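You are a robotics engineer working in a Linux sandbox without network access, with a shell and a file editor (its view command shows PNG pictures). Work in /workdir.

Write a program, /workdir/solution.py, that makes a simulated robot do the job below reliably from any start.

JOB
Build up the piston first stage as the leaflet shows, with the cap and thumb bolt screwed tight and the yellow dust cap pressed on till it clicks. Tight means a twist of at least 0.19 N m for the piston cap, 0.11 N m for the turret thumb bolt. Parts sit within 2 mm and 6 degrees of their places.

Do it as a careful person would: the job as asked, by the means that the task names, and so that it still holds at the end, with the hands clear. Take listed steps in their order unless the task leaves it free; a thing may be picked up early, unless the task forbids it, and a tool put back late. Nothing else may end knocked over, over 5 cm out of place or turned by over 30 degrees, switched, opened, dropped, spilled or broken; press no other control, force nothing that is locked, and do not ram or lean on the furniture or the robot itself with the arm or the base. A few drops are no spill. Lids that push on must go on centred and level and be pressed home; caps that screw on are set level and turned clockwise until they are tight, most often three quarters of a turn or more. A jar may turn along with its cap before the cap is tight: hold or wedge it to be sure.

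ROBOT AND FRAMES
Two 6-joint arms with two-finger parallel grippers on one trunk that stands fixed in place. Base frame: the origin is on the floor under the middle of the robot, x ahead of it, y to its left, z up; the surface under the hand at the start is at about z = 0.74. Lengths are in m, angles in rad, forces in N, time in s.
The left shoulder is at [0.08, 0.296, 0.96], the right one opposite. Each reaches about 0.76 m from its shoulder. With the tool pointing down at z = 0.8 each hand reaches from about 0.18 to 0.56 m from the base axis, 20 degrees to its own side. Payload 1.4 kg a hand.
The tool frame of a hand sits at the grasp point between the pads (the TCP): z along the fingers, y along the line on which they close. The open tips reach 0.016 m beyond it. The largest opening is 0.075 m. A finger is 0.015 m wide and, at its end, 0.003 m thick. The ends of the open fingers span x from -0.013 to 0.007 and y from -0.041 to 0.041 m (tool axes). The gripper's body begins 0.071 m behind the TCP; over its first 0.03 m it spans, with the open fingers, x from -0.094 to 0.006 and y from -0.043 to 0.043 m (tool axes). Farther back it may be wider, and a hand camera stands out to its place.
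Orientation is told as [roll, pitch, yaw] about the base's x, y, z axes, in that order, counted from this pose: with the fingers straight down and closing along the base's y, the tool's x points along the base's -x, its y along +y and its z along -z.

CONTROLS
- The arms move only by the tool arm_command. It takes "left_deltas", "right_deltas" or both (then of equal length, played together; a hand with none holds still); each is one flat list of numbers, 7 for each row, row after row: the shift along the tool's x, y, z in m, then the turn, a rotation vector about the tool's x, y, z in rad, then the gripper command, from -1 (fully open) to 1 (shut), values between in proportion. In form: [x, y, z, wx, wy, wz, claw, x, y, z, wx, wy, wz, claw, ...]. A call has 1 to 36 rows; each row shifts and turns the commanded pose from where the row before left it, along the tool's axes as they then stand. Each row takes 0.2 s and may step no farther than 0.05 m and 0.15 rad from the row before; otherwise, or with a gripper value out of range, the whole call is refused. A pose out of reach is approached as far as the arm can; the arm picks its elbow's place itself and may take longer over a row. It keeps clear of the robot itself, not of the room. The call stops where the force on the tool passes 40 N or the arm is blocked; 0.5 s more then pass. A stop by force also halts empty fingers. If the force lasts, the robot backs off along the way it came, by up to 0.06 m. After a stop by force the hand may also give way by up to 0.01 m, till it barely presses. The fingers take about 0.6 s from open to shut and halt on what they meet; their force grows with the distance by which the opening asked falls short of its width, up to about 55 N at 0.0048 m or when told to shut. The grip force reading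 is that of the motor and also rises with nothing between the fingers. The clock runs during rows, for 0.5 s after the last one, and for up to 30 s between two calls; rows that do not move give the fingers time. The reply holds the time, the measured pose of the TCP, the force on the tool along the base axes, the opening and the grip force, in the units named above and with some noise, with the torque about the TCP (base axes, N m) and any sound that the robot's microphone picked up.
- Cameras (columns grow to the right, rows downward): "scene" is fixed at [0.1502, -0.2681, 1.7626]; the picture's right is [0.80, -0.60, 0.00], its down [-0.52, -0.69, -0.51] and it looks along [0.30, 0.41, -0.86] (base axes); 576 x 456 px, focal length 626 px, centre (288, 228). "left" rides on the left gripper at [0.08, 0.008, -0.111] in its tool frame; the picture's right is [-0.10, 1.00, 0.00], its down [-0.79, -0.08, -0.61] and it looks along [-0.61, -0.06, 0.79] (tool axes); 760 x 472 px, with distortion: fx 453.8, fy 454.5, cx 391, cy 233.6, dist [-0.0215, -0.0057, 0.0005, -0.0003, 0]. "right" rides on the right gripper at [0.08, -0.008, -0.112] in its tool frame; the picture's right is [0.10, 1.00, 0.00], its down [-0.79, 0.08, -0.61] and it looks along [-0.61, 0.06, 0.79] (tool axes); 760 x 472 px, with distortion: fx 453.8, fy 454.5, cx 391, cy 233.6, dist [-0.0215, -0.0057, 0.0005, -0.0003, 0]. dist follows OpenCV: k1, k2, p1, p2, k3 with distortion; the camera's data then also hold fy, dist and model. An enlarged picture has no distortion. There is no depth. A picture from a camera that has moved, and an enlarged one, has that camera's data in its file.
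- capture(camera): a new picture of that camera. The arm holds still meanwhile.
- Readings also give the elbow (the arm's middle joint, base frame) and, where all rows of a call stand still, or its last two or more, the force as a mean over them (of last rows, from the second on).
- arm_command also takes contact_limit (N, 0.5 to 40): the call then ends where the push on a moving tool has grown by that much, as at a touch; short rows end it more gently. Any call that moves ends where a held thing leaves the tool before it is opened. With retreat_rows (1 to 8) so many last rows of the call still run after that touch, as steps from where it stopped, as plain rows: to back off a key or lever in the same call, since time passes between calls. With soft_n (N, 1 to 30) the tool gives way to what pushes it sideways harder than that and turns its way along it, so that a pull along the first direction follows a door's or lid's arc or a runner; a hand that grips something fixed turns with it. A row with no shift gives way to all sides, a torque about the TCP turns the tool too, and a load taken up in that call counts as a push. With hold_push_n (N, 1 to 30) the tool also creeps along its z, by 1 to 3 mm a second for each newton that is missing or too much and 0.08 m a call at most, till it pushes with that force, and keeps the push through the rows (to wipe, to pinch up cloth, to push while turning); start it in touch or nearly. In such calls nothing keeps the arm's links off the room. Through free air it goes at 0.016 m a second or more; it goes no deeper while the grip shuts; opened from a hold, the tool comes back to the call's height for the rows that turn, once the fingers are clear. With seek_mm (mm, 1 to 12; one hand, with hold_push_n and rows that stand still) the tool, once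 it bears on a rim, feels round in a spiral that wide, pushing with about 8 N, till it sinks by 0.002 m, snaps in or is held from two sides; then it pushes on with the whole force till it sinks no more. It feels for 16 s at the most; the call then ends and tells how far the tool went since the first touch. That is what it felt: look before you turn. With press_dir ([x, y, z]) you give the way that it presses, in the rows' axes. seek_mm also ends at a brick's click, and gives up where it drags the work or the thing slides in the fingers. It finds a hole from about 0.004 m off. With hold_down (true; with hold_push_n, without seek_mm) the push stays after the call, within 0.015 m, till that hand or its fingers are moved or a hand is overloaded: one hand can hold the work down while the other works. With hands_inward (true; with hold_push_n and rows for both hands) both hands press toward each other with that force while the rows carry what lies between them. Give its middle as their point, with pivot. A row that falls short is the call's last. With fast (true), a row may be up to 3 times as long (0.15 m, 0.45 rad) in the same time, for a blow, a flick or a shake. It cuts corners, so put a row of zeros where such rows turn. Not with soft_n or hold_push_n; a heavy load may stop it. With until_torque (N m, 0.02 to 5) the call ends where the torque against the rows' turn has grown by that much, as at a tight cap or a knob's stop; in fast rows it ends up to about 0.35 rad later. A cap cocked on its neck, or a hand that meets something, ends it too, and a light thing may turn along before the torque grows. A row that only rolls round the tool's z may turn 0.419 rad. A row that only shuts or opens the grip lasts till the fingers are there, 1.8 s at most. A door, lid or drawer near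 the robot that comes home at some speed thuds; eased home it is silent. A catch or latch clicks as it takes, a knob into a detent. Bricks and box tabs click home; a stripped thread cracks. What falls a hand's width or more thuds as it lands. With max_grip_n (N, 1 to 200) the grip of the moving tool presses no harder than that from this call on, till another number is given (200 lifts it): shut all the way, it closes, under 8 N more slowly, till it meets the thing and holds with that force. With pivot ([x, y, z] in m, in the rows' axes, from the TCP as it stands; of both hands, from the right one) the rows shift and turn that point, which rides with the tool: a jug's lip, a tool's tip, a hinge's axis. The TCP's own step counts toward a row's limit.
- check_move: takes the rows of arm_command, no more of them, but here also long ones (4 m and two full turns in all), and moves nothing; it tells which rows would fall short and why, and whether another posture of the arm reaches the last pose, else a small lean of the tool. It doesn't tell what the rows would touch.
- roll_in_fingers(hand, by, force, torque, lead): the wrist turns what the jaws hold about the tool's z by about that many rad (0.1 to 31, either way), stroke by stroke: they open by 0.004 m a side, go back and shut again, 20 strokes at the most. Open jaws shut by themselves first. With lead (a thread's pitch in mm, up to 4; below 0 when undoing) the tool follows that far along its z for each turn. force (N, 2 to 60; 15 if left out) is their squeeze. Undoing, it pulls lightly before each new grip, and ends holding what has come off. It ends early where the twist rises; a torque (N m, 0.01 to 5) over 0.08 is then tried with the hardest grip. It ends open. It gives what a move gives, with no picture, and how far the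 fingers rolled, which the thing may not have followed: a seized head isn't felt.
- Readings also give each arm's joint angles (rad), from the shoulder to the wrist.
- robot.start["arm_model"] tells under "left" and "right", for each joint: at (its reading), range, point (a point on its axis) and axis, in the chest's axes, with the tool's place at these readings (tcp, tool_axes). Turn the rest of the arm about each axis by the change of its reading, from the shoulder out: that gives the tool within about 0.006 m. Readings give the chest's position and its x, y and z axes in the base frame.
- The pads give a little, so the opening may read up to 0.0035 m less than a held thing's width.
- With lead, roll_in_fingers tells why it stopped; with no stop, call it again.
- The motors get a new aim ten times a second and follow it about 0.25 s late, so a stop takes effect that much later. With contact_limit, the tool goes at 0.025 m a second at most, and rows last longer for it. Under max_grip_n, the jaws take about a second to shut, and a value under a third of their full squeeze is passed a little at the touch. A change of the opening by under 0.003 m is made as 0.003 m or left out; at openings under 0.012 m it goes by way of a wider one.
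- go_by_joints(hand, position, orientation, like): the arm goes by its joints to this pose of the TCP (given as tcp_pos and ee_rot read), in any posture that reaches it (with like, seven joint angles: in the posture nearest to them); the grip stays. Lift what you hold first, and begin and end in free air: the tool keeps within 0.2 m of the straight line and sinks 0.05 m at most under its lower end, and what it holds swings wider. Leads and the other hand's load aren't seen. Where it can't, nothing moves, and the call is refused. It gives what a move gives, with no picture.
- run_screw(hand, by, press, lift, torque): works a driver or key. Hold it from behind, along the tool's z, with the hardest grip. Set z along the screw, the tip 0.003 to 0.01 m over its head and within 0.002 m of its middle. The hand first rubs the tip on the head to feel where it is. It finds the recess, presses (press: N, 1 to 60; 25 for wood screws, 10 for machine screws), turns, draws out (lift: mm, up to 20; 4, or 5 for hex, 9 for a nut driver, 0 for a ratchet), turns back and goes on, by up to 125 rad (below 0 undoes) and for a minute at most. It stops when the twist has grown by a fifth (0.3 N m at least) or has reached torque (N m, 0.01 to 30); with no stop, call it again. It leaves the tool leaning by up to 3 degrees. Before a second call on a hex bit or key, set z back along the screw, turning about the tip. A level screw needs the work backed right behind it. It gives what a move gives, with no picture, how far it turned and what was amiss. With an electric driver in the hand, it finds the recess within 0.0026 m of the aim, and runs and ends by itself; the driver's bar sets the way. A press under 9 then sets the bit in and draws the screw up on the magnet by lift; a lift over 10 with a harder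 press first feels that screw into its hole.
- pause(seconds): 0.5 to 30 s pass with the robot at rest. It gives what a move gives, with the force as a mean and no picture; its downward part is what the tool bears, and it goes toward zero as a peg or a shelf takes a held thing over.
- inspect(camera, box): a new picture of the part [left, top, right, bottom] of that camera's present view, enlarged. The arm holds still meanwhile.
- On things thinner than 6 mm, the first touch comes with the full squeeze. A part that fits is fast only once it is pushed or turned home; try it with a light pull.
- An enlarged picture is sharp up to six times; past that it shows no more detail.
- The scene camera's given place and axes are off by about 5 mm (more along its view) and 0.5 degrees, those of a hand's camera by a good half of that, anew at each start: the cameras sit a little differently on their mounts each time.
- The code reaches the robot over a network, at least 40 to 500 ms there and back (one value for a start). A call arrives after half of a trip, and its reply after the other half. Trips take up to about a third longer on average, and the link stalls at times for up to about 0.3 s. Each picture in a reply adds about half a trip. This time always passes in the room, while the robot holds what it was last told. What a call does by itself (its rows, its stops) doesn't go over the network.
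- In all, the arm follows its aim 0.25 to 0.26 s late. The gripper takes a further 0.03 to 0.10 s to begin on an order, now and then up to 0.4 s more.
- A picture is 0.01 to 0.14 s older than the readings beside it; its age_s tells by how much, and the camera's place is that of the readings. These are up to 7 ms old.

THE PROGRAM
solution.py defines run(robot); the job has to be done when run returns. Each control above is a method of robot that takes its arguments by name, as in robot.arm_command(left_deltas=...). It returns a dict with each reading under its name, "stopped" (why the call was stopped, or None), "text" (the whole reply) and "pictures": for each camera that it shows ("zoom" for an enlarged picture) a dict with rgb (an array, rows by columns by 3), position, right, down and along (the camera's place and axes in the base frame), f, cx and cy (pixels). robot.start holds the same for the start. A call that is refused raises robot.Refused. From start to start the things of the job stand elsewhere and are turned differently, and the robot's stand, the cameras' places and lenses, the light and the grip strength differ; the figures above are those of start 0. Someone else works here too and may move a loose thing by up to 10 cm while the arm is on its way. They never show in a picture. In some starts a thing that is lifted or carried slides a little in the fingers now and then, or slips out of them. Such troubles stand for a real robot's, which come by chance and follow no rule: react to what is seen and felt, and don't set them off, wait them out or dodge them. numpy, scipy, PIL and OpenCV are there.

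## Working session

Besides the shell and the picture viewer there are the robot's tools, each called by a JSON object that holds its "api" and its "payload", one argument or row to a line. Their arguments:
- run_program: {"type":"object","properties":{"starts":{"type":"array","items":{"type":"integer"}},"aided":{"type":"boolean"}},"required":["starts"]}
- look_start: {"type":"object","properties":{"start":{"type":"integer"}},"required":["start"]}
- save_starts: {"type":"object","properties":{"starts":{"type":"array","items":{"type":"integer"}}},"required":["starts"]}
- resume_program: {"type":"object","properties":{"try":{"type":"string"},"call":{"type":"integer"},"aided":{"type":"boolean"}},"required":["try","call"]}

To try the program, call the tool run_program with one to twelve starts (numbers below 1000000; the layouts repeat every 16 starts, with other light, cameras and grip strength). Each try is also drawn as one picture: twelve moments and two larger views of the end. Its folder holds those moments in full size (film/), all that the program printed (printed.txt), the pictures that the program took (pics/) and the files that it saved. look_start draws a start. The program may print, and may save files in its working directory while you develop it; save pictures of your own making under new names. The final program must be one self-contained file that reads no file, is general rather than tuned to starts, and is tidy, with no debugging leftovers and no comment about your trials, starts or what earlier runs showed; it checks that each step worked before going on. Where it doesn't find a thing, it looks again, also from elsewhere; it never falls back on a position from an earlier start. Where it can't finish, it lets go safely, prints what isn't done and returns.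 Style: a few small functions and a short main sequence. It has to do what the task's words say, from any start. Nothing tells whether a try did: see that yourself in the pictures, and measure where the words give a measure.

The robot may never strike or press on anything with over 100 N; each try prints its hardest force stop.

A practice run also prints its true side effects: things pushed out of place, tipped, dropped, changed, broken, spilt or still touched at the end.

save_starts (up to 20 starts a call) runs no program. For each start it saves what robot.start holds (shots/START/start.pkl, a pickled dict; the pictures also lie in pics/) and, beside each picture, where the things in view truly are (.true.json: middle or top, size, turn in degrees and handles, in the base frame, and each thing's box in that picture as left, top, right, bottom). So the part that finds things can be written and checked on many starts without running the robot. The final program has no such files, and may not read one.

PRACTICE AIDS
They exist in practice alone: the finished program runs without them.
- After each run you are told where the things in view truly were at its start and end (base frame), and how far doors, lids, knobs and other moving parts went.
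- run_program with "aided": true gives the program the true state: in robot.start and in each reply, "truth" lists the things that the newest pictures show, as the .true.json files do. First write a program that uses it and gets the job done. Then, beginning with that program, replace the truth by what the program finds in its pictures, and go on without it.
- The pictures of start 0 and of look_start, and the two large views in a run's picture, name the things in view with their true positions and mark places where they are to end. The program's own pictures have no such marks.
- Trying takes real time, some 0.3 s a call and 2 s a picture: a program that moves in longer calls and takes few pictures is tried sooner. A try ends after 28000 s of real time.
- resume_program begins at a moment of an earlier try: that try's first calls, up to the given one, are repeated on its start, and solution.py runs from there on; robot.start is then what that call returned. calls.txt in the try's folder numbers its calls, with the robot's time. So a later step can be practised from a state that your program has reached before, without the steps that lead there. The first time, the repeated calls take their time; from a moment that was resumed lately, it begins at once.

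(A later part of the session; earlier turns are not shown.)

```bash
cd /workdir; f() { awk -v a=$2 -v b=$3 '{n=substr($1,2)+0} n>=a&&n<=b' runs/020_start$1/log.txt | grep -v "settle" | cut -c1-${4:-170}; }; grep -n "PRINT" runs/020_start53/log.txt | head -3; awk '/CHECKPOINT setup/{p=1} p' runs/020_start53/log.txt | grep -v "settle\|creep" | cut -c1-160 | awk '/not seen/{c=1} {print} c&&c++>4{exit}' | tail -62
```

```text
11:[110 133s] PRINT trying again: the cap lies at another angle
119:[377 646s] PRINT trying again: the shim is not seen in the fingers
120:[378 650s] PRINT trying again: no free way for the left arm
[135 194s]   recognise seat 0.55 [-23. 249.   2.] [ 0. -0.  1.] err [ 1.  11.8 -6.2]
[139 203s] pick gap 10.90 of 11.80
[143 211s] watch xyz [ 3.75 -2.65 99.97] tilt [ 0.02 -0.66] load [-0.18 -0.98 27.14] -8 sc [0.11 0.29 0.25 0.26 0.16 0.14] err [ 0.8  2.3 -0. ]
[147 218s] watch xyz [ 0.15  0.36 91.7 ] tilt [-0.35 -0.3 ] load [-0.05 -2.08 26.94] -8 sc [0.25 0.29 0.23 0.22 0.15 0.21] err [ 1.1  1.3 -0.3]
[150 223s] watch xyz [-0.36 -0.92 91.68] tilt [-0.23 -0.03] load [-0.26 -3.33 27.25] -8 sc [0.32 0.47] err [-0.4  0.1 -0.3]
[158 238s] watch xyz [ 1.52  0.35 89.84] tilt [-0.11 -0.11] load [-0.3  -3.51 27.31] -7 sc [0.49] err [-0.5  0.3 -0.2]
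[164 248s] watch xyz [ 0.21 -1.05 88.7 ] tilt [ 0.2  -0.09] load [-0.27 -3.62 27.29] -7 sc [0.48] err [ 0.2 -0.1 -0.3]
[169 254s] watch xyz [-0.17 -0.8  84.26] tilt [ 0.24 -0.15] load [-0.46 -3.72 27.55] -7 sc [0.35 0.28 0.33 0.23 0.26 0.2 ] err [-0.1  0.2  0.3]
[172 258s] watch xyz [ 2.56 -3.68 95.29] tilt [-0.13  0.27] load [-0.34 -3.74 27.42] -7 sc [0.49] err [-0.5  0.4  0.3]
[178 269s] watch xyz [-0.07 -0.38 88.71] tilt [0.12 0.12] load [-0.35 -3.75 27.31] -7 sc [0.5] err [-0.  -0.4 -0.3]
[183 275s] watch xyz [-0.76  0.01 84.37] tilt [0.15 0.09] load [-0.31 -3.73 27.37] -7 sc [0.35 0.34 0.27 0.37 0.23 0.26] err [0.3 0.  0.4]
[186 279s] watch xyz [ 0.62 -0.77 92.35] tilt [-0.09  0.12] load [-0.31 -3.74 27.42] -7 sc [0.5] err [-0.4  0.2  0.3]
[191 287s] watch xyz [ 0.32  0.42 90.1 ] tilt [-0.15 -0.19] load [-0.36 -3.74 27.37] -7 sc [0.53] err [ 0.3 -0.6  0.1]
[196 293s] watch xyz [ 0.52 -0.56 84.23] tilt [-0.49  0.1 ] load [-0.51 -3.76 27.51] -7 sc [0.4  0.39 0.4  0.28 0.36 0.2 ] err [ 0.5 -0.5  0.2]
[199 297s] watch xyz [-0.36 -0.79 91.68] tilt [-0.25  0.1 ] load [-0.38 -3.75 27.43] -7 sc [0.49] err [-0.4  0.2 -0.3]
[202 301s] watch xyz [-0.49  0.19 90.44] tilt [-0.04  0.16] load [-0.32 -3.75 27.28] -7 sc [0.51] err [-0.5  0.2  0.4]
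[207 307s] watch xyz [ 3.64 -2.44 79.78] tilt [-0.01  0.16] load [-3.33 -3.79 32.33] -8 sc [0.35 0.38 0.38 0.22 0.28 0.25] err [ 2.6 -2.4 -4.2]
[210 311s] watch xyz [ 2.37 -1.63 81.65] tilt [0.05 0.1 ] load [-2.17 -3.77 30.3 ] -8 sc [0.36 0.39 0.34 0.24 0.3  0.24] err [ 1.4 -1.6 -2.3]
[213 318s] seen_at_place seat left 74.80 sc 0.30 true [-0.  0. 58.]
[214 318s] seen_at_place seat right 68.00 sc 0.00 true [-0.  0. 58.]
[214 318s] CHECKPOINT seat
[214 318s] plan shim left lean -0 w 29 cost 0.25 None
[218 329s]   recognise shim 0.42 [-97. 198.   9.] [ 0. -0.  1.] err [-2.3  8.  -0.7]
[220 334s]   recognise shim 0.46 [-97. 196.   8.] [ 0. -0.  1.] err [-2.4  6.4 -1.8]
[224 343s] pick gap 27.30 of 29.10
[228 352s] watch xyz [-3.16 -9.33 98.52] tilt [-0.17  0.7 ] load [ 1.25 -0.89 15.3 ] 0 sc [0.26 0.3  0.33 0.25 0.27 0.24] err [-4.2  0.7  0. ]
[236 368s] watch xyz [ 6.38  2.36 93.94] tilt [-0.53  0.13] load [-0.88 -2.29 14.75] -0 sc [0.27 0.36 0.35 0.26 0.3  0.24] err [-1.6  3.4 -0.6]
[244 384s] watch xyz [ 0.21  0.92 85.66] tilt [0.3  0.15] load [-2.4  -3.44 16.63] -0 sc [0.36 0.45] err [ 0.2  4.9 -0.8]
[252 400s] watch xyz [-1.47  1.41 85.29] tilt [ 0.48 -0.26] load [-2.63 -3.53 16.97] -0 sc [0.44] err [ 0.5  6.4 -1.2]
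[257 408s] watch xyz [-0.12  0.99 85.68] tilt [ 0.4  -0.31] load [-2.91 -3.53 17.33] -0 sc [0.45] err [ 0.9  8.  -1.8]
[265 423s] watch xyz [ 3.25 -0.1  93.1 ] tilt [-0.56 -0.07] load [-3.12 -3.53 17.55] -0 sc [0.47] err [ 1.2  6.9 -1.4]
[269 428s] watch xyz [ 3.39 -0.11 93.19] tilt [-0.91  0.3 ] load [-3.19 -3.55 17.66] -0 sc [0.48] err [ 1.4  6.9 -1.3]
[272 431s] watch xyz [ 3.22 -0.16 93.36] tilt [-1.04  0.01] load [-3.3  -3.56 17.81] -0 sc [0.49] err [ 1.2  6.8 -1.1]
[280 446s] watch xyz [-1.53 -0.83 84.32] tilt [-0.27 -0.48] load [-2.75 -3.54 21.14] 0 sc [0.35 0.44] err [ 1.5  7.2 -1.2]
[286 456s] watch xyz [-0.73  0.84 86.46] tilt [ 0.19 -0.33] load [-2.91 -3.56 21.28] 0 sc [0.46] err [ 1.3  7.8 -1. ]
[292 467s] watch xyz [-0.64 -0.44 89.29] tilt [-0.21 -0.36] load [-3.03 -3.56 21.46] 0 sc [0.45] err [ 1.4  7.5 -1.2]
[297 473s] watch xyz [ 0.29 -1.13 84.17] tilt [-0.45 -0.39] load [-3.1 -3.6 21.6] 0 sc [0.45] err [ 1.3  7.9 -2.3]
[300 478s] seen_at_place shim left 78.43 sc 0.26 true [-19.  -49.   19.5]
[301 478s] seen_at_place shim right 75.65 sc 0.13 true [-19.  -49.   19.5]
[310 502s] TRUTH SURVEY shim [-19.  -49.   22.5] [ 0. -0. -1.]
[310 502s] plan shim left lean -0 w 29 cost 3.07 None
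[313 512s]   recognise shim 0.51 [-29. -50.  21.] [-0.  0.  1.] err [-9.9 -0.6 -0.2]
[316 519s]   recognise shim 0.39 [-30. -51.  20.] [0. 0. 1.] err [-11.2  -2.3  -1.3]
[321 529s] pick gap 27.60 of 29.10
[325 542s] watch xyz [-1.79 -5.57 92.5 ] tilt [3.3  5.57] load [ 4.68 -1.18 21.94] -3 sc [0.13 0.25 0.3  0.22 0.28 0.22] err [-2.7  5.6  2. ]
[328 547s] watch xyz [ 4.76  2.71 85.94] tilt [-2.89 -5.38] load [ 1.83 -2.95 25.52] -0 sc [0.25 0.31 0.32 0.4  0.31 0.27] err [ 0.7  6.6 -1.6]
[334 559s] watch xyz [ 1.06  1.43 91.06] tilt [0.4  0.61] load [ 1.56 -3.52 25.74] -1 sc [0.5] err [ 1.1  7.4 -1.4]
[340 569s] watch xyz [ 1.3  -0.25 89.2 ] tilt [-0.04  0.26] load [ 1.38 -3.72 26.04] -1 sc [0.5] err [ 1.3  7.8 -1.3]
[345 578s] watch xyz [ 0.01  0.4  87.54] tilt [-0.03 -0.38] load [ 1.23 -3.77 26.29] -1 sc [0.5] err [ 2.   7.4 -2. ]
[351 585s] watch xyz [-0.08 -0.12 84.47] tilt [-0.08 -0.3 ] load [ 1.29 -3.78 26.18] -1 sc [0.51] err [ 1.9  6.9 -2. ]
[354 590s] seen_at_place shim left 78.32 sc 0.26 true [-24.  -26.   19.5]
[355 590s] seen_at_place shim right 75.70 sc 0.17 true [-24.  -26.   19.5]
[364 613s] TRUTH SURVEY shim [-24.  -26.   22.5] [-0.  0. -1.]
[364 613s] plan shim left lean 7 w 29 cost 3.70 None
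[367 622s]   recognise shim 0.16 [-34. -27.  21.] [ 0. -0.  1.] err [-9.6 -0.8 -0.4]
[369 626s]   recognise shim 0.13 [-34. -28.  20.] [-0. -0.  1.] err [-10.1  -1.6  -0.6]
[373 634s] pick gap 27.00 of 29.10
[377 646s] PRINT trying again: the shim is not seen in the fingers
[378 650s] PRINT trying again: no free way for the left arm
[379 652s] PRINT trying again: no free way for the left arm
[380 653s] PRINT trying again: no free way for the left arm
[381 654s] PRINT trying again: no free way for the left arm
```

```bash
cd /workdir; ls dev dev/src; wc -l dev/src/*
```

```text
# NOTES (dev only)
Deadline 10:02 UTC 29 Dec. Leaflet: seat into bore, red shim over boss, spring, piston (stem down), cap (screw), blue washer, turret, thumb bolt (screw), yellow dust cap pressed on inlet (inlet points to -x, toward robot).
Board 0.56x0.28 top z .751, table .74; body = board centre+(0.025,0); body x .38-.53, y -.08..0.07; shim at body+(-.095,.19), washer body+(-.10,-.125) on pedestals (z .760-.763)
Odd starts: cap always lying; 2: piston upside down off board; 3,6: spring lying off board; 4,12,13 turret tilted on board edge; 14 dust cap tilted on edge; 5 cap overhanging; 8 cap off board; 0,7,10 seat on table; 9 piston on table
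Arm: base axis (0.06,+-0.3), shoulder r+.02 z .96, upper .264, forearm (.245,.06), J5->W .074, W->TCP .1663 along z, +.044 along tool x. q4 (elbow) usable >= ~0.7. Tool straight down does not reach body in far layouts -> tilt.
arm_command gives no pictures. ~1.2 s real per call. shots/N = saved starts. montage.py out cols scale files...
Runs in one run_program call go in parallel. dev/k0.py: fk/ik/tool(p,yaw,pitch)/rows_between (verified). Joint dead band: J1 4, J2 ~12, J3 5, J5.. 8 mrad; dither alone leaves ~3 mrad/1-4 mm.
Start 10: left hand stayed 115 mm above command while next to the right hand (cause not shown; maybe self-collision avoidance + command reset).
dev:
ba.py
ba2.py
ba3.py
ba4.py
build.sh
cal1.py
cal2.pkl
cal2.py
draw.py
e1.py
e2.py
e3.py
e4.py
e5.py
e6.py
e7.py
e8.py
ed.py
fake.py
fing.py
harness.py
k0.py
k1.py
k2.py
kerr.py
lg.py
lib.py
meas.py
mock.py
rp.py
src
src_ctx5
src_ctx6
st.py
t1.py
t10.py
t11.py
t12.py
t13.py
t14.py
t15.py
t16.py
t17.py
t18.py
t19.py
t2.py
t20.py
t21.py
t3.py
t4.py
t5.py
t6.py
t7.py
t8.py
t9.py
tm.py
v0.py
v1.py

dev/src:
a_geom.py
b_shapes.py
c_vision.py
d_arm.py
e_cell.py
f_plan.py
g_find.py
h_work.py
i_fasten.py
j_main.py
  216 dev/src/a_geom.py
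   37 dev/src/b_shapes.py
  186 dev/src/c_vision.py
  198 dev/src/d_arm.py
  144 dev/src/e_cell.py
  143 dev/src/f_plan.py
  118 dev/src/g_find.py
  196 dev/src/h_work.py
  102 dev/src/i_fasten.py
   69 dev/src/j_main.py
 1409 total
```

```bash
cd /workdir; cat dev/src/a_geom.py dev/src/b_shapes.py
```

```text
"""Builds up the piston first stage: seat, shim, spring, piston, cap, washer, turret, thumb bolt, dust cap.

Poses are 4 x 4 matrices in the site frame: its origin lies on the job board under the body's axis, the inlet
points along -x. Things are found by fitting the outlines of their known shapes to the edges in a picture.
"""
from contextlib import suppress
from dataclasses import dataclass
from itertools import product

import cv2
import numpy as np
from numpy.linalg import inv, norm
from scipy.ndimage import binary_fill_holes
from scipy.optimize import least_squares
from scipy.spatial.transform import Rotation

MM, DEG = 0.001, np.pi / 180
X, Y, Z = np.eye(3)


class Trouble(Exception):
    """A step did not work."""


class NoWay(Trouble):
    """A move is not possible; nothing has moved."""


class Stopped(Trouble):
    """A move ended early."""


# ---------------------------------------------------------------- geometry

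def rot(vector):
    return cv2.Rodrigues(np.array(vector, float))[0]


def frame(axes=np.eye(3), origin=(0, 0, 0)):
    pose = np.eye(4)
    pose[:3, :3], pose[:3, 3] = axes, origin
    return pose


def shift(vector):
    return frame(origin=vector)


def turn(vector, about=(0, 0, 0)):
    return frame(rot(vector), about - rot(vector) @ about)


def rotvec(pose):
    return Rotation.from_matrix(pose[:3, :3]).as_rotvec()


def apply(pose, points):
    return points @ pose[:3, :3].T + pose[:3, 3]


def apply_each(poses, points):
    return np.einsum('nij,kj->nki', poses[:, :3, :3], points) + poses[:, None, :3, 3]


def unit(vectors):
    return vectors / (norm(vectors, axis=-1, keepdims=True) + 1e-12)


def swing(start, end):
    """The shortest turn that takes one direction into another."""
    axis = np.cross(start, end)
    return unit(axis) * np.arctan2(norm(axis), start @ end)


def polyline(corners, step, weight):
    """Outline points along a chain of corners: place, direction and weight of each."""
    rows = []
    for a, b in zip(corners, corners[1:]):
        count = max(1, int(norm(b - a) / step))
        share = (np.arange(count)[:, None] + 0.5) / count
        rows.append(np.c_[a + share * (b - a), np.tile([*unit(b - a), weight], (count, 1))])
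    return np.vstack(rows)


# ---------------------------------------------------------------- solids

class Section:
    """The signed distance to a polygon that is given in mm."""

    def __init__(self, corners, cell):
        corners = np.array(corners, float)
        self.cell, self.low, self.high = cell * MM, (corners.min(0) - 6) * MM, (corners.max(0) + 6) * MM
        filled = np.zeros(((self.high - self.low) / self.cell + 2).astype(int)[::-1], np.uint8)
        cv2.fillPoly(filled, [np.round((corners * MM - self.low) / self.cell).astype(np.int32)], 1)
        outer, inner = (cv2.distanceTransform(mask, cv2.DIST_L2, 5) for mask in (1 - filled, filled))
        self.grid = (outer - inner + filled) * self.cell

    def distance(self, u, v):
        near_u, near_v = np.clip(u, self.low[0], self.high[0]), np.clip(v, self.low[1], self.high[1])
        column, row = ((w - low) / self.cell + 0.5 for w, low in zip((near_u, near_v), self.low))
        return self.grid[row.astype(int), column.astype(int)] + np.hypot(u - near_u, v - near_v)


class Turned:
    """A solid of revolution. Its section runs anticlockwise as (radius, height, how plainly that rim shows).

    A weight below zero marks a rim that only stands for the grain of the surface, like the coils of a spring.
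    """

    def __init__(self, *corners):
        table = np.array([(*corner, 1)[:3] for corner in corners], float)
        self.corners, self.weights = table[:, :2] * MM, table[:, 2]
        (self.radius, self.height), self.size = self.corners.max(0), norm(self.corners, axis=1).max()
        self.rims = np.vstack([np.insert(self.corners, 1, 0, axis=1) @ rot(k * np.pi / 6 * Z) for k in range(12)])
        self.section = Section(np.c_[np.where(table[:, 0] > 0, table[:, 0], -3), table[:, 1]], 0.1)

    def distance(self, points):
        return self.section.distance(np.hypot(points[..., 0], points[..., 1]), points[..., 2])

    def outline(self, eye, step):
        rows, sides = [], np.roll(self.corners, -1, 0) - self.corners
        for k, ((r, z), (dr, dz)) in enumerate(zip(self.corners, sides)):
            if r == 0:
                continue
            angle = np.linspace(0, 2 * np.pi, max(10, int(2 * np.pi * r / step)), endpoint=False)
            c, s, zero = np.cos(angle), np.sin(angle), 0 * angle
            before, after = (b * (eye[0] * c + eye[1] * s - r) > a * (eye[2] - z) for a, b in sides[[k - 1, k]])
            convex = sides[k - 1, 0] * dz > sides[k - 1, 1] * dr
            weight = np.where(before & after, self.weights[k], (before != after) & convex)
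            rows.append(np.c_[r * c, r * s, z + zero, -s, c, zero, weight])
            grazing = (r + dr / dz * (eye[2] - z)) / np.hypot(*eye[:2]) if dz > 1.4 * MM else 1
            if abs(grazing) < 1:
                for a in np.arctan2(eye[1], eye[0]) + np.arccos(grazing) * np.array([1, -1]):
                    rows.append(polyline(np.array([[r, 0, z], [r + dr, 0, z + dz]]) @ rot(a * Z).T, step, 1))
        return np.vstack(rows)


class Block:
    """A box between two corners that are given in mm; its outline is the rim of its top."""

    def __init__(self, low, high, weight=0):
        self.low, self.high, self.weight = np.array(low) * MM, np.array(high) * MM, weight
        self.size, self.height = norm(np.maximum(-self.low, self.high)), self.high[2]
        self.rims = np.array(list(product(*zip(self.low, self.high))))

    def distance(self, points):
        beyond = np.maximum(self.low - points, points - self.high)
        return norm(np.maximum(beyond, 0), axis=-1) + np.minimum(beyond.max(-1), 0)

    def outline(self, eye, step):
        (x0, y0, _), (x1, y1, z) = self.low, self.high
        corners = np.array([[x0, y0, z], [x1, y0, z], [x1, y1, z], [x0, y1, z], [x0, y0, z]])
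        return polyline(corners, 2 * step, self.weight)


class Gripper:
    """A hand in its tool frame: two flat fingers, and balls for the palm, the wrist and the camera."""

    SIDE = np.array([(7, 16), (-4, 16), (-25, -15), (-38, -30), (-54, -39), (-94, -44), (-94, -58), (14, -58),
                     (8, -12)])
    SECTION = Section(SIDE, 0.5)
    EDGE = np.array([(-26.7, 0, -13.7), (-5.7, 0, 14.3), (5.8, 0, 14.6), (7, 2.3, 14), (8, 6.6, -14.2),
                     (10.5, 14.2, -39.4)]) * MM
    BALLS = np.array([(-68, 22, -85, 28), (-68, -22, -85, 28), (-16, 22, -85, 28), (-16, -22, -85, 28),
                      (-44, 0, -130, 40), (-44, 0, -180, 42), (-44, 0, -235, 45), (40, 0, -135, 18),
                      (91, 0, -125, 17)]) * MM
    SPINE = np.linspace([0, 0, 0], [-0.055, 0, -0.24], 7)

    def __init__(self, gap):
        self.gap = gap

    @staticmethod
    def thickness(z):
        return np.interp(z, [-58 * MM, -12 * MM, 16 * MM], [22 * MM, 7.5 * MM, 3 * MM])

    def distance(self, points):
        x, y, z = np.moveaxis(points, -1, 0)
        across = np.abs(y) - self.gap / 2
        fingers = np.maximum(self.SECTION.distance(x, z), np.maximum(-across, across - self.thickness(z)))
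        return np.min([fingers] + [norm(points - ball[:3], axis=-1) - ball[3] for ball in self.BALLS], axis=0)

    def outline(self, eye, step):
        return np.vstack([polyline((self.EDGE + self.gap / 2 * Y) * [1, side, 1], step, 1) for side in (1, -1)])

    def probes(self, load=None):
        """Balls (x, y, z, radius) that stand for the hand and its load where their room is checked."""
        rim = np.insert(self.SIDE[[5, 4, 3, 2, 1, 0, 8, 7]], 1, 0, axis=1) * MM
        x, _, z = np.vstack([rim, polyline(rim, 9 * MM, 0)[:, :3]]).T
        balls = [np.c_[x, side * (self.gap / 2 + depth), z, 0 * x]
                 for side in (1, -1) for depth in (0 * z, self.thickness(z))]
        if load:
            balls.append(np.insert(load.rims()[::2], 3, 0, axis=1))
        balls = np.vstack(balls + [self.BALLS])
        balls[:, 3] += 0.03 * np.hypot(balls[:, 0], balls[:, 2] - 0.016)
        return balls


@dataclass(eq=False)
class Thing:
    """A solid at a pose."""
    solid: object
    pose: np.ndarray

    def distance(self, points):
        return self.solid.distance(apply(inv(self.pose), points))

    def rims(self):
        return apply(self.pose, self.solid.rims)


def ring(outer, inner, height, bevel, inner_bevel):
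    return Turned((inner + inner_bevel, 0), (outer - bevel, 0, 0), (outer, bevel), (outer, height - bevel),
                  (outer - bevel, height), (inner + inner_bevel, height), (inner, height - inner_bevel),
                  (inner, inner_bevel))


# ---------------------------------------------------------------- the things of the job

SHAPES = {
    'seat': Turned((0, 0), (5.3, 0), (5.9, .6, .3), (5.9, 15.3, .2), (5.35, 16), (0, 16)),
    'shim': ring(14.55, 9.4, 3, .6, .5),
    'spring': Turned((10.8, .8, 0), (11.7, 0, 0), (13.1, .85, 0), (13.45, 1.6, 0),
                     *[(13.45, z, -1) for z in (4, 9, 14, 19, 24)], (13.45, 26.4, 0), (13.15, 27.2, 0),
                     (12, 28, 0), (10.8, 27.2, 0), (10.3, 26.4, 0), (10.3, 1.6, 0)),
    'piston': Turned((0, 0), (5.4, 0), (5.8, .4), (5.85, 30, .3), (8.5, 33), (8.5, 35.2), (16.1, 35.2, .5), (16.45, 35.5),
                     (16.45, 38.55), (16.45, 41.3), (16.45, 44), (15.55, 45), (2.85, 45), (2.85, 40, 0), (0, 40)),
    'cap': Turned((17.5, 0), (20, 0), (20.4, .2), (20.55, 16, 0), (21.5, 17.4, 0), (21.55, 49, 0), (20.4, 50.8, 0),
                  (20.4, 54.85), (18.3, 56.9, .5), (7.7, 57, .2), (7.75, 81.5), (7.05, 82), (4.5, 82), (4.5, 70, 0),
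                  (0, 70), (0, 51), (17, 51, 0), (17, .5, 0)),
    'washer': ring(16.85, 8.5, 3, .55, .45),
    'turret': ring(18.9, 8.4, 22, .65, .85),
    'bolt': Turned((0, 0), (2.9, 0, .3), (3.65, .85, .3), (3.7, 12.6, .3), (12.15, 12.6, .3), (12.5, 12.9, .3),
                   (12.55, 23.45, 0), (11.35, 25), (0, 25)),
    'dust': Turned((11.8, 0), (14.2, 0), (14.2, 15.5, .5), (14.2, 16.8), (14.2, 18.7), (12.9, 20), (0, 20), (0, 16),
                   (11.8, 16, 0)),
    'body': Turned((0, 19), (11, 19, 0), (11, 34.6, 0), (14, 34.6, 0), (20.45, 39.2), (20.45, 67.2), (20.05, 68.1),
                   (16.55, 69.3, .7), (16.6, 77.25), (16.05, 78), (8.95, 77.8, .3), (9, 84.95, .6), (8.2, 86, .7),
                   (7, 86), (6.45, 85), (6.45, 50, 0), (0, 50)),
    'inlet': Turned((0, 18), (8.6, 18, 0), (9.15, 25, 0), (15.65, 25, 0), (16.45, 27.5, 0), (16.65, 34.9, 0),
                    (15.55, 38.5, .7), (10.5, 39.35), (10.4, 50.35, 0), (9.25, 52.7, .5), (6.85, 52.7), (4.8, 52.25),
                    (0, 52.25)),
}
INLET = frame(rot(-90 * DEG * Y), 50.7 * MM * Z)
PLATE = Thing(Block((-49.6, -64.7, 0), (49.6, 64.7, 19.1), 0.5), frame())
BOARD = Thing(Block((-165, -280, -11), (115, 280, 0), 0.3), frame())
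TABLE = Thing(Block((-900, -900, -200), (900, 900, -11)), frame())
LEAFLET = Thing(Block((0, -320, -50), (200, 320, 310)), frame(rot(24 * DEG * Y), (0.136, 0, -0.011)))
BODY = [Thing(SHAPES['body'], frame()), Thing(SHAPES['inlet'], INLET), PLATE]
FIXTURES = [Thing(Turned((0, 0), (r, 0), (r, z), (0, z)), shift([x * MM, y * MM, 0]))
            for x, y, r, z in ((5, 135, 11, 20), (0, -135, 9, 12), (-100, 125, 11, 3), (-95, 190, 12, 9),
                               (-100, -125, 12, 9))]
```

```bash
cd /workdir; cat dev/src/c_vision.py dev/src/d_arm.py
```

```text
# ---------------------------------------------------------------- pictures

def camera_pose(picture):
    axes = Rotation.from_matrix(np.c_[picture['right'], picture['down'], picture['along']]).as_matrix()
    return frame(axes, picture['position'])


class View:
    """An enlarged picture, the pose of its camera and the hands that may hide something in it."""

    def __init__(self, picture, pose, hands):
        self.rgb, self.pose, self.hands = picture['rgb'], pose, hands
        self.focal, self.centre = picture['f'], np.array([picture['cx'], picture['cy']]) - 0.5
        self.size = np.array(self.rgb.shape[1::-1])
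        smooth = cv2.GaussianBlur(16 * np.sqrt(self.rgb.astype(np.float32) + 8), (0, 0), 1.1)
        self.slopes = [cv2.Sobel(smooth, cv2.CV_32F, k, 1 - k, scale=1 / 8) for k in (1, 0)]
        self.maps = {}

    def pixels(self, points):
        local = apply(inv(self.pose), points)
        return self.centre + self.focal * local[..., :2] / np.maximum(local[..., 2:], 0.01)

    def scale(self, point):
        """Pixels per metre at a point."""
        return self.focal / max(apply(inv(self.pose), point)[2], 0.05)

    def sees(self, points, things):
        pixels = self.pixels(points)
        seen = ((pixels > 3) & (pixels < self.size - 4)).all(-1)
        rays = unit(self.pose[:3, 3] - points)
        steps = np.linspace(0.7, 15, 56) ** 2 * MM
        steps = steps[steps < norm(self.pose[:3, 3] - points.mean(0)) - 0.04, None]
        for thing in [*things, *self.hands]:
            if thing.distance(points.mean(0) + rays.mean(0) * steps).min() < np.ptp(points, axis=0).max():
                seen[seen] = thing.distance(points[seen, None] + rays[seen, None] * steps).min(1) > -0.1 * MM
        return seen

    def outline(self, things, others=(), grain=False, spacing=6):
        """The visible outline of things: place, direction and weight of its points."""
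        rows = []
        for thing in things:
            local = thing.solid.outline(apply(inv(thing.pose), self.pose[:3, 3]),
                                        spacing / self.scale(thing.pose[:3, 3]))
            local = local[(local[:, 6] != 0) if grain else (local[:, 6] > 0)]
            rows.append(np.c_[apply(thing.pose, local[:, :3]), local[:, 3:6] @ thing.pose[:3, :3].T, abs(local[:, 6])])
        rows = np.vstack(rows)
        rows = rows[self.sees(rows[:, :3], [*things, *others])]
        if len(rows) < 6:
            return np.array([[*things[0].pose[:3, 3], *Z, 0]])
        pixels = self.pixels(rows[:, :3])
        crowd = np.exp(-2.5 * ((pixels[:, None] - pixels) ** 2).sum(2) / spacing ** 2) @ rows[:, 6]
        rows[:, 6] /= np.maximum(crowd / 1.5, 1)
        return rows

    def silhouette(self, points):
        """The mask of the pixels that the hull of these points covers."""
        corners = cv2.convexHull(np.clip(self.pixels(points), -9999, 9999).astype(np.int32))
        return cv2.fillConvexPoly(np.zeros(self.size[::-1], np.uint8), corners, 1)

    def clutter(self, thing):
        """How much of a band round a thing shows edges."""
        gap, outside = 0.002 * self.scale(thing.pose[:3, 3]), 1 - self.silhouette(thing.rims())
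        band = np.abs(cv2.distanceTransform(outside, cv2.DIST_L2, 3) - 1.2 * gap - 2) < 0.8 * gap
        power = np.maximum(np.sqrt(sum((slope[band] ** 2).sum(1) for slope in self.slopes)) - 2, 0)
        return (power / (power + 3)).sum() / max(band.sum(), 1)

    def normals(self, points, directions):
        pixels = self.pixels(points)
        return pixels, unit(self.pixels(points + 1e-4 * directions) - pixels)[:, ::-1] * [1, -1]

    def nearest_edges(self, pixels, normals, width):
        """For each pixel, how far along its normal the likeliest edge lies, and how likely that is."""
        steps = np.arange(-int(3 * width) - 2, int(3 * width) + 3)
        where = (pixels[:, None] + steps[:, None] * normals[:, None]).astype(np.float32)
        gx, gy = (cv2.remap(slope, where, None, cv2.INTER_LINEAR) for slope in self.slopes)
        nx, ny = normals.T[:, :, None, None]
        across, along = norm(gx * nx + gy * ny, axis=2), norm(gx * ny - gy * nx, axis=2)
        a, b, c = across[:, :-2], across[:, 1:-1], across[:, 2:]
        power = np.maximum(b - 2 * along[:, 1:-1] - 0.6, 0) * (b >= a) * (b > c)
        offset = steps[1:-1] + 0.5 * (a - c) / np.minimum(a - 2 * b + c, -1e-6) * (power > 0)
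        likely = power / (power + 2) * np.exp(-0.5 * (offset / width) ** 2)
        best = np.arange(len(pixels)), likely.argmax(1)
        return offset[best], likely[best]

    def edge_maps(self, cell):
        """Edge strength in eight directions, over cells of that many pixels."""
        if cell not in self.maps:
            gx, gy = self.slopes
            xx, xy, yy = (gx * gx).sum(2), (gx * gy).sum(2), (gy * gy).sum(2)
            power = np.maximum(np.sqrt(np.hypot(xx - yy, 2 * xy)) - 0.8, 0)
            angle = np.arctan2(2 * xy, xx - yy)
            maps = []
            for k in range(8):
                edges = power / (power + 2) * np.maximum(np.cos(angle - k * np.pi / 4), 0) ** 3
                edges = cv2.dilate(edges.astype(np.float32), np.ones((cell | 1, cell | 1), np.uint8))
                edges = cv2.resize(edges, None, fx=1 / cell, fy=1 / cell, interpolation=cv2.INTER_AREA)
                maps.append(np.pad(edges - 0.5 * cv2.blur(edges, (9, 9)), 1))
            self.maps[cell] = np.array(maps)
        return self.maps[cell]


def move(things, motion):
    for thing in things:
        thing.pose = motion @ thing.pose


@dataclass
class Sight:
    """Things to be found in a view, and others that may hide them.

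    Each row of freedom is a shift and a turn by which they may be off. Sights that are taken together move by
    the same mix of their rows.
    """
    view: View
    things: list
    others: list
    freedom: np.ndarray

    def outline(self, motion=frame(), **options):
        return self.view.outline([Thing(thing.solid, motion @ thing.pose) for thing in self.things], self.others,
                                 **options)

    def scale(self):
        return self.view.scale(self.things[0].pose[:3, 3])


def freedom(shifts, turns=0.0, axes=np.eye(3)):
    """Rows for shifts along three axes and for turns about them."""
    return np.kron(np.eye(2), axes[:3, :3].T) * np.r_[np.ones(3) * shifts, np.ones(3) * turns][:, None]


def search(*sights):
    """The shift of the first sight's things with which the most outline lies on edges, and its score."""
    spans = norm(sights[0].freedom[:, :3], axis=1)
    step = np.clip(spans.max() * sights[0].scale() / (7 if spans[:3].all() else 20), 2, 12) / sights[0].scale()
    mixes = [np.arange(-int(span / step), int(span / step) + 1) * step / max(span, step) for span in spans]
    mixes = np.stack(np.meshgrid(*mixes), -1).reshape(-1, len(spans))
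    scores = np.zeros(len(mixes))
    for sight in sights:
        rows, view, cell = sight.outline(grain=True), sight.view, int(np.clip(round(step * sight.scale()), 2, 12))
        rows = rows[::1 + len(rows) // 160]
        maps, (_, normals) = view.edge_maps(cell), view.normals(rows[:, :3], rows[:, 3:6])
        layer = np.round(np.arctan2(normals[:, 1], normals[:, 0]) * 8 / np.pi).astype(int) % 8
        cells = (view.pixels(rows[:, :3] + (mixes @ sight.freedom)[:, None, :3]) + 0.5) / cell + 1
        cells = np.clip(cells, 0, np.array(maps.shape[:0:-1]) - 1).astype(int)
        scores += maps[layer, cells[..., 1], cells[..., 0]] @ rows[:, 6] / max(rows[:, 6].sum(), 15)
    scores -= 0.002 * norm(mixes, axis=1)
    return shift(mixes[scores.argmax()] @ sights[0].freedom[:, :3]), scores.max() / len(sights)


def fit(width, *sights, least=15):
    """For each sight, the motion that lays its outline on edges up to about width pixels away.

    Also gives the share of each outline, or of that least number of its points, that then lies on an edge.
    """
    centre, mix = sights[0].things[0].pose[:3, 3], np.zeros(len(sights[0].freedom))
    motions = [frame()] * len(sights)
    for k, width in enumerate(np.r_[np.geomspace(width, 1.2, 8), 1.2]):
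        if k in (0, 4):
            outlines = [(sight.outline(motion), inv(motion)) for sight, motion in zip(sights, motions)]
        normal, target, scores = np.eye(len(mix)), -mix, []
        for sight, motion, (rows, back) in zip(sights, motions, outlines):
            view, points = sight.view, apply(motion @ back, rows[:, :3])
            pixels, normals = view.normals(points, rows[:, 3:6] @ (motion @ back)[:3, :3].T)
            offset, likely = view.nearest_edges(pixels, normals, width)
            slope = np.stack([((view.pixels(points + 1e-5 * axis) - pixels) * normals).sum(1) * 1e5
                              for axis in (X, Y, Z)], 1)
            slope = np.c_[slope, np.cross(points - apply(motion, centre), slope)] @ sight.freedom.T
            weight = likely * rows[:, 6] / (2 * width) ** 2
            normal, target = normal + slope.T @ (weight[:, None] * slope), target + slope.T @ (weight * offset)
            scores.append(likely @ rows[:, 6] / max(rows[:, 6].sum(), least))
        mix = mix + np.linalg.solve(normal, target)
        motions = [shift(state[:3]) @ turn(state[3:], centre) for state in (mix @ s.freedom for s in sights)]
    return motions, scores


def register(view, things, others, reach, tilt):
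    """Corrects the view's camera pose by things whose places are known."""
    view.pose = inv(search(Sight(view, things, others, freedom([reach, reach, 0], 0, view.pose)))[0]) @ view.pose
    sight = Sight(view, things, others, freedom(reach, tilt))
    for width in (np.clip(reach * sight.scale() / 5, 5, 20), 4):
        (motion,), (score,) = fit(width, sight, least=100)
        view.pose = inv(motion) @ view.pose
    return score


# ---------------------------------------------------------------- arms

DOWN = np.diag([-1.0, 1, -1])
OPEN = 0.075
UPPER_ARM, FOREARM, WRIST, REACH = 0.264, np.array([0.245, 0, 0.06]), 0.074, np.array([0.044, 0, 0.1663])
LIMITS = np.array([[-2.0, -1.4, 0.7, -1.52, -1.45, -1.98], [2.0, 2.0, 2.95, 1.52, 1.45, 1.98]])
FRICTION = np.array([[-4, -20, -13, -12, -11, -9], [4, 13, 14, 9, 11, 9]]) * 0.001
MIDDLE = np.array([0, 0.5, 1.4, 1.0, 0, 0])
MODEL_SLACK = np.array([0.05] * 6 + [0.015] * 6 + [0.012, 0.012, 0.005])


def forward(q):
    """The tool's pose, seen from the shoulder's foot, for swing, shoulder, elbow, wrist pitch, wrist yaw and roll."""
    upper, fore, wrist = (rot(angle * Y) for angle in np.cumsum(q[1:4] - [0, np.pi / 2, np.pi / 2]))
    axes = wrist @ rot(q[4] * X) @ rot(q[5] * Z) @ DOWN
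    origin = 0.02 * X + UPPER_ARM * upper[:, 2] + fore @ FOREARM - WRIST * wrist[:, 2] + axes @ REACH
    return frame(rot(q[0] * Z)) @ frame(axes, origin)


def backward(poses):
    """The joint angles for a pose or for many; not-a-number beyond the arm's length."""
    x, y, z = np.moveaxis(poses[..., :3, 3] - poses[..., :3, :3] @ REACH, -1, 0)
    heading, axes = np.arctan2(y, x), np.moveaxis(poses[..., :3, :3] @ DOWN, (-2, -1), (0, 1))
    across = np.cos(heading) * axes[1] - np.sin(heading) * axes[0]
    pitch = np.arctan2(np.cos(heading) * axes[0, 2] + np.sin(heading) * axes[1, 2], axes[2, 2])
    out, up, length = np.hypot(x, y) - 0.02 + WRIST * np.sin(pitch), z + WRIST * np.cos(pitch), norm(FOREARM)
    cosine = (out ** 2 + up ** 2 - UPPER_ARM ** 2 - length ** 2) / (2 * UPPER_ARM * length)
    bend = np.arccos(np.where(np.abs(cosine) < 1, cosine, np.nan))
    shoulder = np.arctan2(out, up) - np.arctan2(length * np.sin(bend), UPPER_ARM + length * cosine)
    elbow = bend + np.arctan2(FOREARM[2], FOREARM[0])
    return np.stack([heading, shoulder, elbow, pitch + np.pi - shoulder - elbow,
                     np.arcsin(np.clip(-across[2], -1, 1)), np.arctan2(across[0], across[1])], -1)


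def margin(q):
    """How far joint angles are from the nearest limit."""
    return np.nan_to_num(np.minimum(q - LIMITS[0], LIMITS[1] - q).min(-1), nan=-1)


def rows_between(a, b, length, angle):
    """In how many steps of that length and angle the tool gets from one pose to another."""
    return max(norm(b[:3, 3] - a[:3, 3]) / length, norm(rotvec(inv(a) @ b)) / angle)


class Camera:
    def __init__(self, robot, name):
        self.robot, self.name, self.lens = robot, name, robot.start['pictures'][name]
        self.mount = camera_pose(self.lens)

    def camera(self):
        return self.mount

    def picture(self, point, span):
        """An enlarged picture that shows about span metres round a point."""
        size = np.array(self.lens['rgb'].shape[1::-1])
        x, y, depth = apply(inv(self.camera()), point)
        zoom = np.clip(size[1] * depth / (self.lens['f'] * span), 1.02, 6)
        half = size / zoom / 2
        middle = [self.lens['cx'], self.lens['cy']] + self.lens['f'] * np.array([x, y]) / max(depth, 0.01)
        middle = np.clip(middle, half + 1, size - half - 1)
        box = np.r_[middle - half, middle + half].tolist()
        return self.robot.inspect(camera=self.name, box=box)['pictures']['zoom']


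class Arm(Camera):
    """An arm and its camera. Joint angles are the motors' readings; pose() corrects them by what was seen."""

    def __init__(self, robot, name, side):
        super().__init__(robot, name)
        self.side, self.foot = side, shift([0.06, 0.3 * side, 0.96])
        self.base, self.errors, self.sightings = frame(), np.zeros(15), []
        self.read(robot.start)
        self.mount = inv(self.pose()) @ self.mount
        self.aim, self.sag, self.asked, self.load = self.q, np.zeros(6), OPEN, None

    def read(self, reply):
        axes = Rotation.from_euler('xyz', reply[self.name + '_ee_rot']).as_matrix() @ DOWN
        self.q = backward(inv(self.foot) @ frame(axes, reply[self.name + '_tcp_pos']))
        self.gap = reply[self.name + '_grip_width']

    def pose(self, q=None, errors=None):
        q, errors = self.q if q is None else q, self.errors if errors is None else errors
        return self.base @ self.foot @ shift(errors[12:]) @ forward(q + errors[:6] + errors[6:12] * (q - MIDDLE))

    def joints(self, pose):
        true = backward(inv(self.base @ self.foot @ shift(self.errors[12:])) @ pose)
        return MIDDLE + (true - self.errors[:6] - MIDDLE) / (1 + self.errors[6:12])

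    def camera(self):
        return self.pose() @ self.mount

    def hand(self):
        return Thing(Gripper(self.gap), self.pose())

    def learn(self, camera, point):
        """Refits the arm's errors, given where its camera truly was while it looked at a point."""
        tool = camera @ inv(self.mount)
        self.sightings = [old for old in self.sightings if np.abs(old[0] - self.q).max() > 0.15]
        self.sightings.append((self.q, tool, point))

        def misses(errors):
            wrong = [(self.pose(q, errors) @ inv(tool), point) for q, tool, point in self.sightings]
            rows = [np.r_[(apply(w, point) - point) / MM, rotvec(w) / 0.006] for w, point in wrong]
            return np.concatenate([*rows, 2 * rows[-1], errors / MODEL_SLACK])

        self.errors = least_squares(misses, self.errors, x_scale=MODEL_SLACK, max_nfev=5).x

    def order(self, control, **arguments):
        try:
            reply = control(**arguments)
        except self.robot.Refused as refusal:
            raise NoWay(f'the {self.name} arm refused: {refusal}') from refusal
        self.read(reply)
        return reply

    def jump(self, q):
        """Goes by the joints to these angles, which also settles where the motors aim."""
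        pose = self.foot @ forward(q)
        angles = Rotation.from_matrix(pose[:3, :3] @ DOWN).as_euler('xyz')
        self.order(self.robot.go_by_joints, hand=self.name, position=pose[:3, 3].tolist(), orientation=angles.tolist())
        self.aim = q

    def play(self, aims, **options):
        """Sends the motors through these aims, a row each at the least. Returns the last reply."""
        rows, commands = [], [forward(self.aim)]
        for start, end in zip([self.aim, *aims], aims):
            poses = [forward(q) for q in np.linspace(start, end, 5)]
            count = 1 + int(4 * max(rows_between(a, b, 0.045, 0.14) for a, b in zip(poses, poses[1:])))
            for aim in np.linspace(start, end, count + 1)[1:]:
                step = inv(commands[-1]) @ forward(aim)
                rows.append(np.round([*step[:3, 3], *rotvec(step), 1 - 2 * self.asked / OPEN], 4))
                commands.append(commands[-1] @ frame(rot(rows[-1][3:6]), rows[-1][:3]))
        for first in range(0, len(rows), 36):
            deltas = {self.name + '_deltas': np.ravel(rows[first:first + 36]).tolist()}
            reply = self.order(self.robot.arm_command, **deltas, **options)
            self.aim = self.q if reply['stopped'] else backward(commands[min(first + 36, len(rows))])
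            if reply['stopped']:
                raise Stopped(reply['stopped'])
            if 'out of reach' in reply['text']:
                self.jump(self.q)
                raise Stopped(f'the {self.name} arm fell short')
        return reply

    def lag(self, rising):
        """By how much each joint trails its aim while its angle rises or falls."""
        return np.where(rising, FRICTION[1], FRICTION[0]) + self.sag

    def follow(self, path, **options):
        """Follows joint angles, with aims that lead them by the lag."""
        aims, last, lag = [], self.q, self.aim - self.q
        for q in path:
            moves = np.abs(q - last) > 0.002
            lag, last = np.where(moves, self.lag(q > last), lag), np.where(moves, q, last)
            aims.append(last + lag)
        return self.play(aims, **options)

    def line(self, goal, step):
        """The joint angles along a straight line to a pose."""
        start = self.pose()
        count = 1 + int(rows_between(start, goal, step, 0.08))
        motion, angle = goal[:3, 3] - start[:3, 3], rotvec(inv(start) @ goal)
        path = self.joints(np.array([shift(share * motion) @ start @ turn(share * angle)
                                     for share in np.linspace(0, 1, count + 1)[1:]]))
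        if margin(path).min() < -0.03:
            raise NoWay(f'the {self.name} arm cannot reach there')
        return path

    def slide(self, goal, step=0.01):
        self.follow(self.line(goal, step))

    def settle(self, goal, way, within):
        """Comes up to a pose along a way, with every joint moving, and again if it rests farther beside the line."""
        q = self.line(goal, 1)[-1]
        back = self.joints(shift(-0.008 * way) @ goal) - q
        rising = back < -0.001
        back += np.where(rising, -1, 1) * [0.006, 0.008, 0.008, 0.008, 0.012, 0.012]
        for gain, slack in ((0.4, 1), (0.3, 1), (0.25, 1.3), (0.2, 1.6), (0.2, 2), (0.2, 3)):
            start, end = q + back + self.lag(~rising), q + self.lag(rising)
            self.play([start, start] + [end + share * (start - end) for share in (0.65, 0.35, 0.12, 0)])
            self.sag = np.clip(self.sag + gain * (q - self.q), -0.07, 0.07)
            miss = self.pose()[:3, 3] - goal[:3, 3]
            if norm(miss - 0.8 * (miss @ way) * way) < slack * within:
                break

    def creep(self, motion, push=0.005):
        """Goes on the way it came, with aims at most that far beyond the goal. Gives by how much it falls short."""
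        way, goal, lag, beyond = unit(motion), shift(motion) @ self.pose(), self.aim - self.q, 0
        self.play(self.line(goal, 0.003) + lag)
        while (short := (goal - self.pose())[:3, 3] @ way) > 0.001 and beyond < push:
            beyond = min(beyond + max(short, 0.002), push)
            self.play([self.joints(shift(beyond * way) @ goal) + lag])
        return short

    def grip(self, gap, force=None):
        self.asked = np.clip(gap, 0, OPEN)
        return self.play([self.aim], **({'max_grip_n': force} if force else {}))
```

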